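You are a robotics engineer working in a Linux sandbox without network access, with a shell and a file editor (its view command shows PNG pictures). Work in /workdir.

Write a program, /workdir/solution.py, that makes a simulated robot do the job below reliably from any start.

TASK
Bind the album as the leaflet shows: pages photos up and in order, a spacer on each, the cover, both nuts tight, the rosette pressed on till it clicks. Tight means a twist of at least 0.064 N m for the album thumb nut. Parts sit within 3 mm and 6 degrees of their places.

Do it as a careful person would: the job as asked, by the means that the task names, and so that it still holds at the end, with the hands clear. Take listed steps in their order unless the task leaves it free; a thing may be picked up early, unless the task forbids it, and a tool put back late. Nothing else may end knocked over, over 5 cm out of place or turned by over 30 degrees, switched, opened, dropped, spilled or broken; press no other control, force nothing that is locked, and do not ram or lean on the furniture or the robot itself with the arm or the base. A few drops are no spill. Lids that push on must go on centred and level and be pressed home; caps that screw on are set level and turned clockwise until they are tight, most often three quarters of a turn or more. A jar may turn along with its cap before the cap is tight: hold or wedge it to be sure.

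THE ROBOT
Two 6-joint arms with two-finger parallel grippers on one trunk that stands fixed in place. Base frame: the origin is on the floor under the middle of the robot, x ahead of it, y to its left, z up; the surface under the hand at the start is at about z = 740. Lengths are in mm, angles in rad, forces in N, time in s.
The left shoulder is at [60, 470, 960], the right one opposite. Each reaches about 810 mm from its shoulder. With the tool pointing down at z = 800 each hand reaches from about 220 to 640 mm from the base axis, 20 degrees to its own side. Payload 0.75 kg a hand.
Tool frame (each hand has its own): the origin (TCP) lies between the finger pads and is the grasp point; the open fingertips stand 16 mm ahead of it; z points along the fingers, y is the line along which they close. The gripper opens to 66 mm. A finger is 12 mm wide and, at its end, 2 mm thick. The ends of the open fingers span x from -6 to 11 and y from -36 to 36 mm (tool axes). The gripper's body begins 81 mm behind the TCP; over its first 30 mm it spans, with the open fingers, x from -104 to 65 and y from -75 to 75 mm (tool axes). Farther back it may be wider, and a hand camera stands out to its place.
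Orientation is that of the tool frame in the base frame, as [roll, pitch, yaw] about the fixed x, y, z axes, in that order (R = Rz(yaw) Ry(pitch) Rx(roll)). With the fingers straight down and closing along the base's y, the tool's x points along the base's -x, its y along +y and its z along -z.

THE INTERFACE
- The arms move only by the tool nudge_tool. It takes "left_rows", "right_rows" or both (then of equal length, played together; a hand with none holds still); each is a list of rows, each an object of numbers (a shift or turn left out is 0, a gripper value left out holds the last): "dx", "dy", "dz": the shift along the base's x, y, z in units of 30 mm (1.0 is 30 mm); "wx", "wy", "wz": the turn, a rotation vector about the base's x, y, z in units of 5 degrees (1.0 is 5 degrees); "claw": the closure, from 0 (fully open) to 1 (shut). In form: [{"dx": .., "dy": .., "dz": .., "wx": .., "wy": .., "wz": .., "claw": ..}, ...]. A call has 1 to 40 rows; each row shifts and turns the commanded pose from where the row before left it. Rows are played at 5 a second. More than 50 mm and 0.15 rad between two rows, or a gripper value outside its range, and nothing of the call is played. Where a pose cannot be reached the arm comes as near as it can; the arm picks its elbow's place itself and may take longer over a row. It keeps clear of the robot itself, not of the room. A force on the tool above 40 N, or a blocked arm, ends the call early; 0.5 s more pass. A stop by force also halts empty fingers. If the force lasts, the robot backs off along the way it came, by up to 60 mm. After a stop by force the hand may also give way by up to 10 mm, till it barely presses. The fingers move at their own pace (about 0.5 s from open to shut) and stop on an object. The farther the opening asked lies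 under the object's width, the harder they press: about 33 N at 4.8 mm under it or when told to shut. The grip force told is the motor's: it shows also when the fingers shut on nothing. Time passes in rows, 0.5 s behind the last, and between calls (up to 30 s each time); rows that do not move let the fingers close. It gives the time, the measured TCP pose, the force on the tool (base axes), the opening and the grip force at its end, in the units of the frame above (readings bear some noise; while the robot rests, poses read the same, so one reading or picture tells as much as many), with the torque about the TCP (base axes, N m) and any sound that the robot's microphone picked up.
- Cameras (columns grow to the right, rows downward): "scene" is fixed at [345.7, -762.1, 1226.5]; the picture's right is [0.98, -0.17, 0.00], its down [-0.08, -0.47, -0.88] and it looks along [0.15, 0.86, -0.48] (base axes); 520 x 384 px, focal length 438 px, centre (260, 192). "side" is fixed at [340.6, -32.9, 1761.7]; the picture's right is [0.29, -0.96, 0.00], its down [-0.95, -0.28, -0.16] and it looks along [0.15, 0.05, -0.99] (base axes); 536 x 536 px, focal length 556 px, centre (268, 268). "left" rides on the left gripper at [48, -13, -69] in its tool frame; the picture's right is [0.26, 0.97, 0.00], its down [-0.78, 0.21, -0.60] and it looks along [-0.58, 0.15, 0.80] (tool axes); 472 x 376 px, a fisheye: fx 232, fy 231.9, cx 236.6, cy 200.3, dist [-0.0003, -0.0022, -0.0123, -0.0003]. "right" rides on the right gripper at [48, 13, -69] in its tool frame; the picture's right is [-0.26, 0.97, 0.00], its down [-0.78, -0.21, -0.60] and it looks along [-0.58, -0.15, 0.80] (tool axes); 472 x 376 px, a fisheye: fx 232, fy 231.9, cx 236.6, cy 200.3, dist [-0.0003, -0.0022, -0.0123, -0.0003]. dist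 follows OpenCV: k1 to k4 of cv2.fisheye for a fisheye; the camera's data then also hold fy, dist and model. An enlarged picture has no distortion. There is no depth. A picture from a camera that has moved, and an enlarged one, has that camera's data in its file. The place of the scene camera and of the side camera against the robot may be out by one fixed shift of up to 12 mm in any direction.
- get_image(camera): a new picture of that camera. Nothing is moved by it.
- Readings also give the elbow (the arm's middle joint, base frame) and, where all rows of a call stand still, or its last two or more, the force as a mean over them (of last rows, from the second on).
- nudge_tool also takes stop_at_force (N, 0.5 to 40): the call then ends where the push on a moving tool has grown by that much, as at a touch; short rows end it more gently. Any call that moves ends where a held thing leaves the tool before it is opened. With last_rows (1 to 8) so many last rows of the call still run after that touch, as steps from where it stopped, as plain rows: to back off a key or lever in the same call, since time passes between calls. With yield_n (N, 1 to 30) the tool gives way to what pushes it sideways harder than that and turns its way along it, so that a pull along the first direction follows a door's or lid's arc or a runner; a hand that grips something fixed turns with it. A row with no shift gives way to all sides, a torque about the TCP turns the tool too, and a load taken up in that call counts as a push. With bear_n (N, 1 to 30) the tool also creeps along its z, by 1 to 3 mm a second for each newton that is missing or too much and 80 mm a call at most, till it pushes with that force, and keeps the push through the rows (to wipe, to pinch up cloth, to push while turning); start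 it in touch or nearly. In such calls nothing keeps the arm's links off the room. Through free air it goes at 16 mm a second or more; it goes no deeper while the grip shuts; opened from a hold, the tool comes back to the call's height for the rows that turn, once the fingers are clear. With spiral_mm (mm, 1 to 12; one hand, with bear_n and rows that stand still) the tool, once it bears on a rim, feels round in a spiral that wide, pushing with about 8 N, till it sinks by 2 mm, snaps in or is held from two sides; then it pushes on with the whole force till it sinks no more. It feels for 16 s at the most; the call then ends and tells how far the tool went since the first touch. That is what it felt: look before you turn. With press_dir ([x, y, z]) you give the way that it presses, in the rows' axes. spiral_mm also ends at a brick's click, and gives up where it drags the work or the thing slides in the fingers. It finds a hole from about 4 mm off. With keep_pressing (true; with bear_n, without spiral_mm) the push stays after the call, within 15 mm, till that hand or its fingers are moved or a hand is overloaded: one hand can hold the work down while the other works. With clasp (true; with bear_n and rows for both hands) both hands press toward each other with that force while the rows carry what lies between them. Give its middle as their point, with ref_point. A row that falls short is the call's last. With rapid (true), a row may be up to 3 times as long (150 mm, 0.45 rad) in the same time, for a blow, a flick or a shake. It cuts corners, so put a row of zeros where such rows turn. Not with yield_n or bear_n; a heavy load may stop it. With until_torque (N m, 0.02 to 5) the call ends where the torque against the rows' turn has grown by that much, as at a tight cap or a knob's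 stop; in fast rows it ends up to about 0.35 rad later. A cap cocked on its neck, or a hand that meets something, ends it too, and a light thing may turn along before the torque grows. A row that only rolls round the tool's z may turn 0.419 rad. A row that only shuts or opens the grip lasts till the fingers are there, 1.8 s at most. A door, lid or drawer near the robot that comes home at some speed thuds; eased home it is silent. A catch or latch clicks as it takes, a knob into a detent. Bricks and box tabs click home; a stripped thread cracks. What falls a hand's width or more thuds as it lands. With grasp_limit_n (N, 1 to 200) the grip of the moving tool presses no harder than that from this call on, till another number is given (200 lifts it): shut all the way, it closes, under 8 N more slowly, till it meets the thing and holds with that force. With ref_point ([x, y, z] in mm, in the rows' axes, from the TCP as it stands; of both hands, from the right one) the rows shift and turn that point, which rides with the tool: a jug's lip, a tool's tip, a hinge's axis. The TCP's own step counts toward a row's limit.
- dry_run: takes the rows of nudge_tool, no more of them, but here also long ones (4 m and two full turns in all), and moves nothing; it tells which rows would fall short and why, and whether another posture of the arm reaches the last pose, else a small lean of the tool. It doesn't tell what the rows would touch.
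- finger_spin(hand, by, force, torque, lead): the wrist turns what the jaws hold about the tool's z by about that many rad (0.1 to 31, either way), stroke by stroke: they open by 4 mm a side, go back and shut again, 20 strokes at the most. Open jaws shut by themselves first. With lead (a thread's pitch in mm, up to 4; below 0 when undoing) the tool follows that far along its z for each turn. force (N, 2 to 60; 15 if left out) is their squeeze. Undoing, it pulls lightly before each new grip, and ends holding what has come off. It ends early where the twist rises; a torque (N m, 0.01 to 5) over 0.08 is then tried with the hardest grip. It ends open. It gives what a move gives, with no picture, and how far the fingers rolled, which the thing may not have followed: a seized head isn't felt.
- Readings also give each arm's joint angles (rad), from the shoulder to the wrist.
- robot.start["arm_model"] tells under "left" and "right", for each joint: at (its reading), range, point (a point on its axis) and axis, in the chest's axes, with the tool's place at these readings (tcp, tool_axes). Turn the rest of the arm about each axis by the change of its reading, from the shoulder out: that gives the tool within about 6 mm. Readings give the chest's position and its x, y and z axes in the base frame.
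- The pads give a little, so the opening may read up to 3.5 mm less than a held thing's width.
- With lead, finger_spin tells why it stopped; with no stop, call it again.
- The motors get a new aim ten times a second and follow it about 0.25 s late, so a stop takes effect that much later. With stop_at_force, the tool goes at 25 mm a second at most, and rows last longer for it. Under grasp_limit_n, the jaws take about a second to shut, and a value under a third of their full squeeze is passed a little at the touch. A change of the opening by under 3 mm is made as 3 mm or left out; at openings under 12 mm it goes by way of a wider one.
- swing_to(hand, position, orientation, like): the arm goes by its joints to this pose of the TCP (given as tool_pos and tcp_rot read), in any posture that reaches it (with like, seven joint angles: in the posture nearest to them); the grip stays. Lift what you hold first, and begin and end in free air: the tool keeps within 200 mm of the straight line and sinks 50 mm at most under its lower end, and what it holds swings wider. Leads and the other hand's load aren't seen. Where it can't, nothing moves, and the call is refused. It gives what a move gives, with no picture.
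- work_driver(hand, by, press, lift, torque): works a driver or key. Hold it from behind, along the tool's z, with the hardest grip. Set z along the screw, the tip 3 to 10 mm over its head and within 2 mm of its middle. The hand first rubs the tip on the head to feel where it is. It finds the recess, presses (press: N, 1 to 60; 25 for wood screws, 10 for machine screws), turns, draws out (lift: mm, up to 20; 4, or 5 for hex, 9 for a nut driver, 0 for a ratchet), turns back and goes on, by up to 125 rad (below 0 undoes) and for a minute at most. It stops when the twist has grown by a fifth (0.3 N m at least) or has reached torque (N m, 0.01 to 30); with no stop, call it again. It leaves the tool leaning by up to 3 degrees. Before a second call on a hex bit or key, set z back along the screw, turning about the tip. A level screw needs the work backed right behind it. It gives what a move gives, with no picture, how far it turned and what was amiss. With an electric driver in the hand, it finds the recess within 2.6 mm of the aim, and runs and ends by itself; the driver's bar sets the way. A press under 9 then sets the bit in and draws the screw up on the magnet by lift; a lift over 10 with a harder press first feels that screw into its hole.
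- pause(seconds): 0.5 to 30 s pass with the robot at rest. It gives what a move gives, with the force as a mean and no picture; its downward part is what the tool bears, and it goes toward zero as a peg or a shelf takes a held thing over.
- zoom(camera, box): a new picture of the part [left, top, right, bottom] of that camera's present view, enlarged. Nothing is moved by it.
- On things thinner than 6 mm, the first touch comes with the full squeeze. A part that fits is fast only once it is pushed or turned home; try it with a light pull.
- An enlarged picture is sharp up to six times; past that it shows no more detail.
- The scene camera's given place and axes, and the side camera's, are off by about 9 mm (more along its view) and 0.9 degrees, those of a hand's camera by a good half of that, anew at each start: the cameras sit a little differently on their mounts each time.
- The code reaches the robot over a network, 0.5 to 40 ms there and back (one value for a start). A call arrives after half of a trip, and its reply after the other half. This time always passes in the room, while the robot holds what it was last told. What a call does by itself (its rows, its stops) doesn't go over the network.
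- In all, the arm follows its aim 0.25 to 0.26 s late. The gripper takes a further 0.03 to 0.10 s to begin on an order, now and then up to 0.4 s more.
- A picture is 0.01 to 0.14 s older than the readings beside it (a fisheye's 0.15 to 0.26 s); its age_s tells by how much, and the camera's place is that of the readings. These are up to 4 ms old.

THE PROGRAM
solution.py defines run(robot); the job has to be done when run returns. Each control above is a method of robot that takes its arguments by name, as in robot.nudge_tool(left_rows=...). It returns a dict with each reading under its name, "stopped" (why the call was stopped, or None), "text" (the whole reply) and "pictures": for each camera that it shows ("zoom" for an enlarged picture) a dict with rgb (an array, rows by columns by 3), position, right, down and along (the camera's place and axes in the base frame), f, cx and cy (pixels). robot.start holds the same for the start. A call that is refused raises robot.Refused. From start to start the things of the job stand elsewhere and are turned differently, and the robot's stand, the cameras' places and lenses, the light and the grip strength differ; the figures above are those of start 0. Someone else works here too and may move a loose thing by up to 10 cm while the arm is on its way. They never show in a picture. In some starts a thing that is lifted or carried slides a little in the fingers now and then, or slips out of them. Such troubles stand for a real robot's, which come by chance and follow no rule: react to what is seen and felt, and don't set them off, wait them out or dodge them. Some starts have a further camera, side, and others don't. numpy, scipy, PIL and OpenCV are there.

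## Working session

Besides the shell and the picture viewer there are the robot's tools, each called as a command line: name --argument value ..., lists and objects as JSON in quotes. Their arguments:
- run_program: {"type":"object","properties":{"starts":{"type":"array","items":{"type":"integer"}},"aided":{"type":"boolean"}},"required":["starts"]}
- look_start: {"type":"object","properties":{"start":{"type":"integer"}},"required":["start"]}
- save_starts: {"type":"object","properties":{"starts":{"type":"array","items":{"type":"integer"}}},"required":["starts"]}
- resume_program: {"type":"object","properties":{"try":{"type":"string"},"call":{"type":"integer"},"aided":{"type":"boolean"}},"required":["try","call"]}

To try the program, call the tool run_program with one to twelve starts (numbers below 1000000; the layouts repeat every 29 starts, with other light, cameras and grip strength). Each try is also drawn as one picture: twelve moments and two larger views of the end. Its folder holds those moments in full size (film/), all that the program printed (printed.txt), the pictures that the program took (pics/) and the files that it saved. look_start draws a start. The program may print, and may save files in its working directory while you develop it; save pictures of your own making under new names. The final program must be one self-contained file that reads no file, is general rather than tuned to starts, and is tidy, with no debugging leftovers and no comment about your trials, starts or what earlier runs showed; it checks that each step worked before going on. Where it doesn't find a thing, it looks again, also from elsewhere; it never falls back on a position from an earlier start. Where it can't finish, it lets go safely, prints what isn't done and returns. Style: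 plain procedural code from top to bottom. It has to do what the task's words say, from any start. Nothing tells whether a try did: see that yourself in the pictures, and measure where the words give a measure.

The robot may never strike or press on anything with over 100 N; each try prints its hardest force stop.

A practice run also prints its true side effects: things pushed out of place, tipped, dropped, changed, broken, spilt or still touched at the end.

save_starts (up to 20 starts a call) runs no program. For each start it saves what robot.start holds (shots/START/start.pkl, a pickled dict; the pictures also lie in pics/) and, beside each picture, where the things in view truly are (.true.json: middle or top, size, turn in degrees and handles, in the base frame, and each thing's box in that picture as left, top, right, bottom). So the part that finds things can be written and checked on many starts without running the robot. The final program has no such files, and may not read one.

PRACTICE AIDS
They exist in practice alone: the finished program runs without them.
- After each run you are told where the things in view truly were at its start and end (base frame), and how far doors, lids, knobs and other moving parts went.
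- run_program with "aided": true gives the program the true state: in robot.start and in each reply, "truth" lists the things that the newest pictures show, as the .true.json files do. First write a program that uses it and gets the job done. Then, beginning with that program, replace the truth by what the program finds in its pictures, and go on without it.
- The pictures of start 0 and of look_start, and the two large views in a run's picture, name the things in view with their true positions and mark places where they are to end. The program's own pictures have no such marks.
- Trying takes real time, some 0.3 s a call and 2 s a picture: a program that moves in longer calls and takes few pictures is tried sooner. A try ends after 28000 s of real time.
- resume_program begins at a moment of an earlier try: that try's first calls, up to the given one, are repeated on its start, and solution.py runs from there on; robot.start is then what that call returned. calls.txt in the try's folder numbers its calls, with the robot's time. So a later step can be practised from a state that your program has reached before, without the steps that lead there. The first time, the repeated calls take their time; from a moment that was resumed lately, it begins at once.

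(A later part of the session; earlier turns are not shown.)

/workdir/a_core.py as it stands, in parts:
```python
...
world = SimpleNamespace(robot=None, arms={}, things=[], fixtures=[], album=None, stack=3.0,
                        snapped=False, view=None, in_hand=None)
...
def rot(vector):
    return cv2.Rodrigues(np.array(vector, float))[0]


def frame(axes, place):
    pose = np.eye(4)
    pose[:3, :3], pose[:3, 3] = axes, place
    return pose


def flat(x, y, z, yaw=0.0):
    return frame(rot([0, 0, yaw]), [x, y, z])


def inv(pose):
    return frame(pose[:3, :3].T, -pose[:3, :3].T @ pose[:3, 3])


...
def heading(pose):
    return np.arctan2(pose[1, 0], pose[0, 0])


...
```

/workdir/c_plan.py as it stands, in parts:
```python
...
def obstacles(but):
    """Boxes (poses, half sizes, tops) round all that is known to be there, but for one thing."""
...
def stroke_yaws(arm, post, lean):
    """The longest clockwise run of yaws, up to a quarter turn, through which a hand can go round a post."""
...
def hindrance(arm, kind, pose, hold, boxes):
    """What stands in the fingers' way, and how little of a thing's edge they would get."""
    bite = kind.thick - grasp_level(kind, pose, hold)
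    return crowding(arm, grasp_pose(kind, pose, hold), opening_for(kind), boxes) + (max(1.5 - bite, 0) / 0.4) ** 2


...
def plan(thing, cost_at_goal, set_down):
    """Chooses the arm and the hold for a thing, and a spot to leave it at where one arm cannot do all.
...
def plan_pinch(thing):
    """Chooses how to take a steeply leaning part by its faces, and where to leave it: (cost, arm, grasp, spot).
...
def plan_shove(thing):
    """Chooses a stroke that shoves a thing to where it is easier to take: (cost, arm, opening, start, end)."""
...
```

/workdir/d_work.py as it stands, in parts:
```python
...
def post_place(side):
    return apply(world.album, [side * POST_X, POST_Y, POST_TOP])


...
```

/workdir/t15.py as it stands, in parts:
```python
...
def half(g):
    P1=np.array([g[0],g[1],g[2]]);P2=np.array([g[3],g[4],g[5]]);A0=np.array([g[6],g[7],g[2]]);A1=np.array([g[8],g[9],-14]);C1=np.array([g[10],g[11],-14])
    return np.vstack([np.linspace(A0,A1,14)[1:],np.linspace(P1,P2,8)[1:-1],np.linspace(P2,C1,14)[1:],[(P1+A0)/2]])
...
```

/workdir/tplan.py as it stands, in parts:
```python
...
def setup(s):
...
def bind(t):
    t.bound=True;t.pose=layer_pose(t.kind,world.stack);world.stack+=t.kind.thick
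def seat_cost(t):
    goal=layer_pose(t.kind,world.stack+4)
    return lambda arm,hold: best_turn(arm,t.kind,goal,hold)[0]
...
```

```bash
cd /workdir && (python3 tplan.py n $(seq 0 14) > v/p1.txt 2>&1 & python3 tplan.py n $(seq 15 28) > v/p2.txt 2>&1; wait); cat v/p1.txt v/p2.txt | sed 's/np.float64//g; s/array//g; s/  */ /g' | awk '/count/{printf " cnt %s\n",$2; next} /^ ?at/{printf "%s",$0; if($0 ~ /rosette/) printf "\n"; next} /START/{printf "%s\n",$0; next} /plan/{printf " => %s %s %s %s hind %s",$3,$4,$5,$9,$NF; next} {printf " t=%d\n",$1}' | cut -c1-190
```

```text
START 0 [560. 50.]
 at [-186. -310. -6.] plan nut 15.5 right [31, 0, 0, -2.5] 0.0 (([-125., -74., 0.]), (0.0)) hind 0.0 => 9.5 left [31, -8.0 hind 0.0 cnt 21
 at [ -59. -406. -6.] plan nut 12.6 right [31, 0, 0, -2.5] -30.0 (([-125., -74., 0.]), (0.0)) hind 0.0 => 6.5 left [31, -8.0 hind 0.0 cnt 31
 at [ 73. -292. 0.] plan rosette 0.1 right [31, 0, 0, -1.5] 0.0 None hind 0.0
 t=13
START 1 [560. 50.]
 at [-115. -91. 0.] plan nut 9.6 left [31, 0, 0, -2.5] -15.0 None hind 0.0 cnt 21
 at [-132. -398. -6.] plan nut 12.7 right [31, 0, 0, -2.5] -68.0 (([-125., -74., 0.]), (0.0)) hind 0.0 => 6.5 left [31, -8.0 hind 0.0 cnt 31
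 at [ 130. -272. 0.] plan rosette 0.3 right [36, 0, 0, -1.5] 15.0 None hind 0.0
 t=10
START 2 [560. 0.]
 at [-92. -64. 0.] plan nut 17.2 right [39, 0, 0, -2.5] 0.0 None hind 0.0 cnt 12
 at [ 44. -360. 0.] plan nut 9.7 right [36, 0, 0, -2.5] -15.0 None hind 0.0 cnt 21
 at [ 127. -302. 0.] plan rosette 0.0 right [31, 0, 0, -1.5] 0.0 None hind 0.0
 t=6
START 3 [560. 0.]
 at [ 38. -347. 0.] plan nut 17.3 right [39, 0, 0, -2.5] -15.0 None hind 0.0 cnt 12
 at [-228. -427. -6.] plan nut 9.8 right [36, 0, 0, -2.5] -38.0 None hind 0.0 cnt 21
 at [ 138. -246. 0.] plan rosette 0.2 right [36, 0, 0, -1.5] 7.0 None hind 0.0
 t=6
START 4 [560. 50.]
 at [ 8. -376. 0.] plan nut 15.6 right [31, 0, 0, -2.5] -15.0 (([-125., -74., 0.]), (0.0)) hind 0.0 => 9.5 left [31, -8.0 hind 0.0 cnt 21
 at [ -55. -397. -6.] plan nut 12.7 right [31, 0, 0, -2.5] -68.0 (([-125., -74., 0.]), (0.0)) hind 0.0 => 6.5 left [31, -8.0 hind 0.0 cnt 31
 at [ 117. -351. 0.] plan rosette 0.1 right [31, 0, 0, -1.5] 0.0 None hind 0.0
 t=13
START 5 [610. 0.]
 at [-111. -111. 0.] plan nut 26.6 right [31, 0, 0, -2.5] 0.0 (([-125., -72., 0.]), (0.0)) hind 0.0 => 20.6 left [42, -45.0 hind 0.0 cnt 11
 at [-222. -344. -6.] plan nut 13.1 right [39, 0, 0, -2.5] 0.0 None hind 0.0 cnt 16
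 at [ 49. -328. 0.] plan rosette 0.1 right [31, 0, 0, -1.5] 0.0 None hind 0.0
 t=9
START 6 [560. 50.]
 at [ 11. -231. 0.] plan nut 15.5 right [31, 0, 0, -2.5] 0.0 (([-125., -74., 0.]), (0.0)) hind 0.0 => 9.5 left [31, -8.0 hind 0.0 cnt 21
 at [ -6. -408. -6.] plan nut 12.6 right [31, 0, 0, -2.5] -38.0 (([-125., -74., 0.]), (0.0)) hind 0.0 => 6.5 left [31, -8.0 hind 0.0 cnt 31
 at [ 169. -240. -2.] plan rosette 19.0 right [42, -4.95, 0, -1.5] 15.0 (([-125., -74., 0.]), (0.0)) hind 1.1
 => 0.0 left [31, -8.0 hind 0.0 t=15
START 7 [560. 50.]
 at [ -17. -399. -6.] plan nut 15.8 right [31, 0, 0, -2.5] -60.0 (([-125., -74., 0.]), (0.0)) hind 0.0 => 9.5 left [31, -8.0 hind 0.0 cnt 21
 at [-171. 9. -6.] plan nut 6.5 left [31, 0, 0, -2.5] 0.0 None hind 0.0 cnt 31
 at [ 117. -285. 0.] plan rosette 0.2 right [31, 0, 0, -1.5] 0.0 None hind 0.0
 t=9
START 8 [560. 100.]
 at [-192. -56. -6.] plan nut 7.4 left [31, 0, 0, -2.5] 0.0 None hind 0.0 cnt 27
 at [ 26. -432. -6.] plan nut 12.6 right [31, 0, 0, -2.5] -38.0 (([-125., -100., 0.]), (0.0)) hind 0.0 => 6.5 left [31, 0.0 hind 0.0 cnt 31
 at [ 151. -263. 0.] plan rosette 7.6 right [42, 0, 0, -1.5] 15.0 None hind 0.0
 t=11
START 9 [560. 50.]
 at [ 21. -343. 0.] plan nut 15.7 right [31, 0, 0, -2.5] 0.0 (([-95., -98., 0.]), (0.0)) hind 0.0 => 9.6 left [31, -30.0 hind 0.0 cnt 21
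 at [-126. -86. 0.] plan nut 6.5 left [31, 0, 0, -2.5] -8.0 None hind 0.0 cnt 31
 at [ 119. -303. 0.] plan rosette 0.1 right [31, 0, 0, -1.5] 0.0 None hind 0.0
 t=8
START 10 [560. 50.]
 at [ 42. -400. -6.] plan nut 15.8 right [31, 0, 0, -2.5] -60.0 (([-125., -74., 0.]), (0.0)) hind 0.0 => 9.5 left [31, -8.0 hind 0.0 cnt 21
 at [ 18. -247. 0.] plan nut 12.5 right [31, 0, 0, -2.5] 0.0 (([-125., -74., 0.]), (0.0)) hind 0.0 => 6.5 left [31, -8.0 hind 0.0 cnt 31
 at [ 120. -288. 0.] plan rosette 0.2 right [31, 0, 0, -1.5] 7.0 None hind 0.0
 t=11
START 11 [560. 100.]
 at [ -58. -115. 0.] plan nut 7.5 left [31, 0, 0, -2.5] -22.0 None hind 0.0 cnt 27
 at [-122. -397. -6.] plan nut 12.7 right [31, 0, 0, -2.5] -68.0 (([-125., -100., 0.]), (0.0)) hind 0.0 => 6.5 left [31, 0.0 hind 0.0 cnt 31
 at [ 156. -270. 0.] plan rosette 7.7 right [42, 0, 0, -1.5] 15.0 None hind 0.0
 t=10
START 12 [560. 100.]
 at [-83. -71. 0.] plan nut 7.4 left [31, 0, 0, -2.5] 0.0 None hind 0.0 cnt 27
 at [-151. -66. 0.] plan nut 6.5 left [31, 0, 0, -2.5] 0.0 None hind 0.0 cnt 31
 at [ 61. -241. 0.] plan rosette 2.5 right [39, 0, 0, -1.5] 0.0 None hind 0.0
 t=6
START 13 [560. -50.]
 at [-150. -390. -6.] plan nut 12.2 right [36, 0, 0, -2.5] -90.0 None hind 0.0 cnt 17
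 at [-111. -61. 0.] plan nut 7.4 right [31, 0, 0, -2.5] 7.0 None hind 0.0 cnt 27
 at [ 110. -311. 0.] plan rosette 0.0 right [31, 0, 0, -1.5] 0.0 None hind 0.0
 t=5
START 14 [560. 50.]
 at [-172. -329. -6.] plan nut 15.5 right [31, 0, 0, -2.5] 0.0 (([-125., -74., 0.]), (0.0)) hind 0.0 => 9.5 left [31, -8.0 hind 0.0 cnt 21
 at [ 1. -424. -6.] plan nut 12.6 right [31, 0, 0, -2.5] -38.0 (([-125., -74., 0.]), (0.0)) hind 0.0 => 6.5 left [31, -8.0 hind 0.0 cnt 31
 at [ 99. -369. 0.] plan rosette 0.2 right [31, 0, 0, -1.5] -8.0 None hind 0.0
 t=12
START 15 [560. 50.]
 at [-122. -417. -6.] plan nut 15.7 right [31, 0, 0, -2.5] -38.0 (([-125., -74., 0.]), (0.0)) hind 0.0 => 9.5 left [31, -8.0 hind 0.0 cnt 21
 at [ 20. -358. 0.] plan nut 12.5 right [31, 0, 0, -2.5] -8.0 (([-125., -74., 0.]), (0.0)) hind 0.0 => 6.5 left [31, -8.0 hind 0.0 cnt 31
 at [ 73. -323. 0.] plan rosette 0.1 right [31, 0, 0, -1.5] 0.0 None hind 0.0
 t=13
START 16 [610. 0.]
 at [-107. -85. 0.] plan nut 23.0 left [44, 0, 0, -2.5] -38.0 None hind 0.4 cnt 12
 at [-147. -76. 0.] plan nut 10.3 left [36, 0, 0, -2.5] -45.0 None hind 0.0 cnt 20
 at [ 59. -337. 0.] plan rosette 0.1 right [31, 0, 0, -1.5] 0.0 None hind 0.0
 t=6
START 17 [560. 50.]
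 at [-148. -103. 0.] plan nut 9.6 left [31, 0, 0, -2.5] -15.0 None hind 0.0 cnt 21
 at [-219. -37. -6.] plan nut 6.5 left [31, 0, 0, -2.5] 0.0 None hind 0.0 cnt 31
 at [ 108. -325. 0.] plan rosette 0.1 right [31, 0, 0, -1.5] 0.0 None hind 0.0
 t=7
START 18 [560. 50.]
 at [ -94. -410. -6.] plan nut 15.7 right [31, 0, 0, -2.5] -38.0 (([-125., -74., 0.]), (0.0)) hind 0.0 => 9.5 left [31, -8.0 hind 0.0 cnt 21
 at [-153. -14. 0.] plan nut 6.5 left [31, 0, 0, -2.5] 0.0 None hind 0.0 cnt 31
 at [ 86. -300. 0.] plan rosette 0.1 right [31, 0, 0, -1.5] 0.0 None hind 0.0
 t=9
START 19 [560. 0.]
 at [ 8. -378. 0.] plan nut 17.3 right [39, 0, 0, -2.5] -15.0 None hind 0.0 cnt 12
 at [ -11. -431. -6.] plan nut 9.8 right [36, 0, 0, -2.5] -38.0 None hind 0.0 cnt 21
 at [ 118. -235. 0.] plan rosette 0.0 right [31, 0, 0, -1.5] 7.0 None hind 0.0
 t=7
START 20 [560. 0.]
 at [-158. -56. 0.] plan nut 12.4 left [39, 0, 0, -2.5] -8.0 None hind 0.0 cnt 17
 at [-117. -396. -6.] plan nut 9.9 right [36, 0, 0, -2.5] -75.0 None hind 0.0 cnt 21
 at [ 70. -335. 0.] plan rosette 0.0 right [31, 0, 0, -1.5] 0.0 None hind 0.0
 t=7
START 21 [560. 50.]
 at [ -55. -431. -6.] plan nut 15.7 right [31, 0, 0, -2.5] -38.0 (([-125., -74., 0.]), (0.0)) hind 0.0 => 9.5 left [31, -8.0 hind 0.0 cnt 21
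 at [-121. -423. -6.] plan nut 12.6 right [31, 0, 0, -2.5] -38.0 (([-125., -74., 0.]), (0.0)) hind 0.0 => 6.5 left [31, -8.0 hind 0.0 cnt 31
 at [ 91. -352. 0.] plan rosette 0.1 right [31, 0, 0, -1.5] 0.0 None hind 0.0
 t=13
START 22 [560. 50.]
 at [-145. -33. 0.] plan nut 9.5 left [31, 0, 0, -2.5] 0.0 None hind 0.0 cnt 21
 at [-198. -403. -6.] plan nut 12.6 right [31, 0, 0, -2.5] -30.0 (([-125., -74., 0.]), (0.0)) hind 0.0 => 6.5 left [31, -8.0 hind 0.0 cnt 31
 at [ 128. -256. 0.] plan rosette 0.4 right [36, 0, 0, -1.5] 15.0 None hind 0.0
 t=9
START 23 [560. 0.]
 at [ -12. -391. -6.] plan nut 17.6 right [39, 0, 0, -2.5] -90.0 None hind 0.0 cnt 12
 at [ 14. -347. 0.] plan nut 9.7 right [36, 0, 0, -2.5] -15.0 None hind 0.0 cnt 21
 at [ 79. -384. -2.] plan rosette 7.2 right [31, 0, 0, -1.5] -15.0 (([-125., -72., 0.]), (0.0)) hind 1.1
 => 0.0 right [31, 0.0 hind 0.0 t=9
START 24 [560. 50.]
 at [ 8. -426. -6.] plan nut 15.7 right [31, 0, 0, -2.5] -38.0 (([-125., -74., 0.]), (0.0)) hind 0.0 => 9.5 left [31, -8.0 hind 0.0 cnt 21
 at [ -41. -426. -6.] plan nut 12.6 right [31, 0, 0, -2.5] -38.0 (([-125., -74., 0.]), (0.0)) hind 0.0 => 6.5 left [31, -8.0 hind 0.0 cnt 31
 at [ 65. -239. 0.] plan rosette 0.1 right [31, 0, 0, -1.5] 0.0 None hind 0.0
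 t=12
START 25 [560. 50.]
 at [ -85. -107. 0.] plan nut 9.8 left [31, 0, 0, -2.5] -45.0 None hind 0.0 cnt 21
 at [-175. -257. -6.] plan nut 12.5 right [31, 0, 0, -2.5] 0.0 (([-125., -74., 0.]), (0.0)) hind 0.0 => 6.5 left [31, -8.0 hind 0.0 cnt 31
 at [ 126. -329. 0.] plan rosette 0.1 right [31, 0, 0, -1.5] 0.0 None hind 0.0
 t=9
START 26 [560. 50.]
 at [-174. -168. -6.] plan nut 10.6 left [39, 0, 0, -2.5] -30.0 None hind 0.1 cnt 22
 at [ -50. -428. -6.] plan nut 12.6 right [31, 0, 0, -2.5] -38.0 (([-125., -74., 0.]), (0.0)) hind 0.0 => 6.5 left [31, -8.0 hind 0.0 cnt 31
 at [ 108. -340. 0.] plan rosette 0.1 right [31, 0, 0, -1.5] 0.0 None hind 0.0
 t=9
START 27 [560. 50.]
 at [-125. -421. -6.] plan nut 15.7 right [31, 0, 0, -2.5] -38.0 (([-125., -74., 0.]), (0.0)) hind 0.0 => 9.5 left [31, -8.0 hind 0.0 cnt 21
 at [-168. -338. -2.] plan nut 12.5 right [31, 0, 0, -2.5] 0.0 (([-125., -74., 0.]), (0.0)) hind 0.0 => 6.5 left [31, -8.0 hind 0.0 cnt 31
 at [ 73. -348. 0.] plan rosette 0.1 right [31, 0, 0, -1.5] 0.0 None hind 0.0
 t=12
START 28 [560. 100.]
 at [ -80. -435. -6.] plan nut 13.5 right [31, 0, 0, -2.5] -38.0 (([-125., -100., 0.]), (0.0)) hind 0.0 => 7.4 left [31, 0.0 hind 0.0 cnt 27
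 at [ 28. -399. -6.] plan nut 12.7 right [31, 0, 0, -2.5] -60.0 (([-125., -100., 0.]), (0.0)) hind 0.0 => 6.5 left [31, 0.0 hind 0.0 cnt 31
 at [ 67. -329. 0.] plan rosette 2.5 right [39, 0, 0, -1.5] 0.0 None hind 0.0
 t=11
```

```bash
cd /workdir && cat > t68.py <<'E'
from tplan import *
def roll(a): return frame(rot([np.radians(a),0,0]),0)
for s in map(int,sys.argv[1:]):
  for n,cases in ((1,[('lean +y',lambda:flat(0,38,22)@roll(-52)),('lean -y',lambda:flat(0,2,24)@roll(48)),('half +y',lambda:flat(0,60,4)@roll(-8)),('on album',lambda:flat(5,-14,8))]),
                  (7,[('lean -y',lambda:flat(0,-4,29)@roll(25)),('side -y',lambda:flat(0,-50,10)@roll(20)),('side +y',lambda:flat(0,50,10)@roll(-22)),('adjacent',lambda:flat(0,-66,0)),('on album',lambda:flat(5,-12,18,0.1))]),
                  (8,[('on photos',lambda:flat(0,5,23)),('beside',lambda:flat(0,38,8)),('beside2',lambda:flat(0,48,0)),('across',lambda:flat(-40,0,23,0.5))]),
                  (12,[('beside',lambda:flat(0,39,0)),('on cover',lambda:flat(-40,7,31)),('corner',lambda:flat(-32,-39,0))])):
    B=setup(s)
    for t in world.things[1:n]: bind(t)
    t=world.things[n]
    for name,f in cases:
        t.pose=world.album@f(); t0=time.time()
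        print(s,t.name,'stack',world.stack,name)
        if t.kind.half[1]>20 and abs(t.pose[2,1])>0.6:
            c,arm,g,spot=plan_pinch(t); print('   pinch',round(c,1),arm.name,(t.pose@g)[:3,2],spot[:3,3],round(time.time()-t0,1)); continue
        goal=seat_cost(t) if n<12 else lambda arm,hold: 200/max(len(stroke_yaws(arm, post_place(1), hold.lean)),.01)
        c,arm,hold,pose,spot=plan(t,goal,False)
        if c==np.inf or hindrance(arm,t.kind,pose,hold,obstacles(t))>2:
            c,*r=plan_shove(t)
            print('   shove',round(c,1),*((r[0].name,r[1],(inv(world.album)@r[2])[:3,3],(inv(world.album)@r[3])[:3,3],np.degrees(heading(r[2])).round(),np.degrees(np.arccos(-r[2][2,2])).round()) if r else ()),round(time.time()-t0,1))
E
python3 t68.py 0 5 2>&1 | sed 's/np.float64//g; s/array//g; s/  */ /g'
```

```text
0 red page stack 3 lean +y
 pinch 1.7 right [ 0.42 0.56 -0.71] [-222.8 28.69 19.06] 0.5
0 red page stack 3 lean -y
 pinch 1.7 left [ 0. -0.67 -0.74] [-222.8 4.69 19.06] 0.5
0 red page stack 3 half +y
 plan red page 1.9 left [31, 0, 0, 5.5] 0.0 None hind 1.8
0 red page stack 3 on album
 plan red page 0.1 left [31, 0, 0, 5.5] 0.0 None hind 0.1
0 pink page stack 18 lean -y
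 plan pink page 2.9 left [39, -24, 0, 5.5] 0.0 None hind 0.1
0 pink page stack 18 side -y
 plan pink page 21.4 right [31, 0, 0, 5.5] 0.0 (([-95., -98., 0.]), (-26.0)) hind 15.1
 shove 1.8 left 0 [ 0. -14.23 20.37] [ 0. -43.23 20.37] -30.0 25.0 2.3
0 pink page stack 18 side +y
 plan pink page 49.0 left [18, 0, 0, 5.5] 0.0 None hind 48.1
 shove 2.2 left 0 [ 0. 10.52 19.15] [ 0. 39.52 19.15] -30.0 10.0 1.7
0 pink page stack 18 adjacent
 plan pink page 18.8 left [31, -24, 0, 5.5] 0.0 None hind 16.2
 shove 11.9 right 28.0 [-69.44 -66. 2.37] [-52.44 -66. 2.37] 0.0 25.0 4.2
0 pink page stack 18 on album
 plan pink page 0.0 left [31, 0, 0, 5.5] 6.0 None hind 0.0
0 spacer stack 20 on photos
 plan spacer 1.5 left [31, 0, 0, 0] 0.0 None hind 0.0
0 spacer stack 20 beside
 plan spacer 729.0 left [31, 0, 0, 3] 0.0 None hind 729.0
 shove 3.9 left 0 [ 0. -90.16 6.05] [ 0. -61.16 6.05] -45.0 42.0 4.8
0 spacer stack 20 beside2
 plan spacer 13.1 left [0, -12, 0, 3] 0.0 None hind 6.8
 shove 5.6 left 0 [76.15 48. 2.37] [11.15 48. 2.37] -15.0 25.0 4.0
0 spacer stack 20 across
 plan spacer 1.3 left [31, -24, 0, 3] 29.0 None hind 0.0
0 nut stack 31 beside
 plan nut 10.8 left [31, 0, 0, -2.5] -90.0 None hind 0.0
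0 nut stack 31 on cover
 plan nut 9.8 left [39, 0, 0, -2.5] 30.0 None hind 0.0
0 nut stack 31 corner
 plan nut 22.8 right [39, 0, 0, -2.5] 98.0 (([-125., -74., 0.]), (0.0)) hind 5.3
 shove 2.2 left 0 [-32. 90.16 12.41] [-32. 73.16 12.41] 45.0 42.0 5.3
5 red page stack 3 lean +y
 pinch 1.0 right [ 0.42 0.56 -0.71] [-125. 94.76 25.06] 0.5
5 red page stack 3 lean -y
 pinch 3.1 left [ 0.17 -0.66 -0.73] [-222.8 -6.69 19.06] 0.5
5 red page stack 3 half +y
 plan red page 12.4 left [31, 0, 0, 5.5] 0.0 (([-125., 84., 0.]), (0.0)) hind 1.8
5 red page stack 3 on album
 plan red page 18.4 right [44, -12, 0, 0] 0.0 None hind 8.2
 shove 9.1 left 0 [ 5. 22.9 11.29] [ 5. -6.1 11.29] -60.0 42.0 3.8
5 pink page stack 18 lean -y
 plan pink page 3.5 right [39, -24, 0, 5.5] 0.0 None hind 0.1
5 pink page stack 18 side -y
 plan pink page 18.5 right [39, -24, 0, 5.5] 0.0 None hind 15.1
 shove 9.0 right 28.0 [-69.44 -50. 10.37] [-52.44 -50. 10.37] 0.0 25.0 1.7
5 pink page stack 18 side +y
 plan pink page 52.5 left [39, -12, 0, 5.5] 0.0 None hind 48.1
 shove 2.7 left 0 [ 0. 5.65 21.18] [ 0. 34.65 21.18] -30.0 36.0 1.5
5 pink page stack 18 adjacent
 plan pink page 21.5 right [31, -24, 0, 5.5] 0.0 None hind 16.2
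 shove 11.6 right 28.0 [-69.44 -66. 2.37] [-52.44 -66. 2.37] 0.0 25.0 2.7
5 pink page stack 18 on album
 plan pink page 7.5 right [42, 0, 0, 5.5] 6.0 None hind 0.0
5 spacer stack 20 on photos
 plan spacer 4.8 left [36, -12, 0, 0] 0.0 None hind 0.0
5 spacer stack 20 beside
 plan spacer 730.8 left [39, 0, 0, 3] 0.0 None hind 729.0
 shove 31.2 left 0 [-69.65 38. 10.37] [-52.65 38. 10.37] -30.0 25.0 3.3
5 spacer stack 20 beside2
 plan spacer 20.3 left [31, -24, 0, 3] 0.0 None hind 18.6
 shove 20.4 left 0 [-69.62 48. 2.37] [-52.62 48. 2.37] -30.0 25.0 3.4
5 spacer stack 20 across
 plan spacer 6.9 right [39, -34, 0, 3] 29.0 None hind 0.0
5 nut stack 31 beside
 plan nut 23.8 left [42, 0, 0, -2.5] -83.0 None hind 1.7
5 nut stack 31 on cover
 plan nut 21.4 left [42, 0, 0, -2.5] -38.0 None hind 0.3
5 nut stack 31 corner
 plan nut 34.6 right [39, 0, 0, -2.5] 98.0 (([-125., -72., 0.]), (0.0)) hind 5.3
 shove 2.9 right 0 [-50.18 -39. 11.18] [-33.18 -39. 11.18] 30.0 36.0 4.3
```

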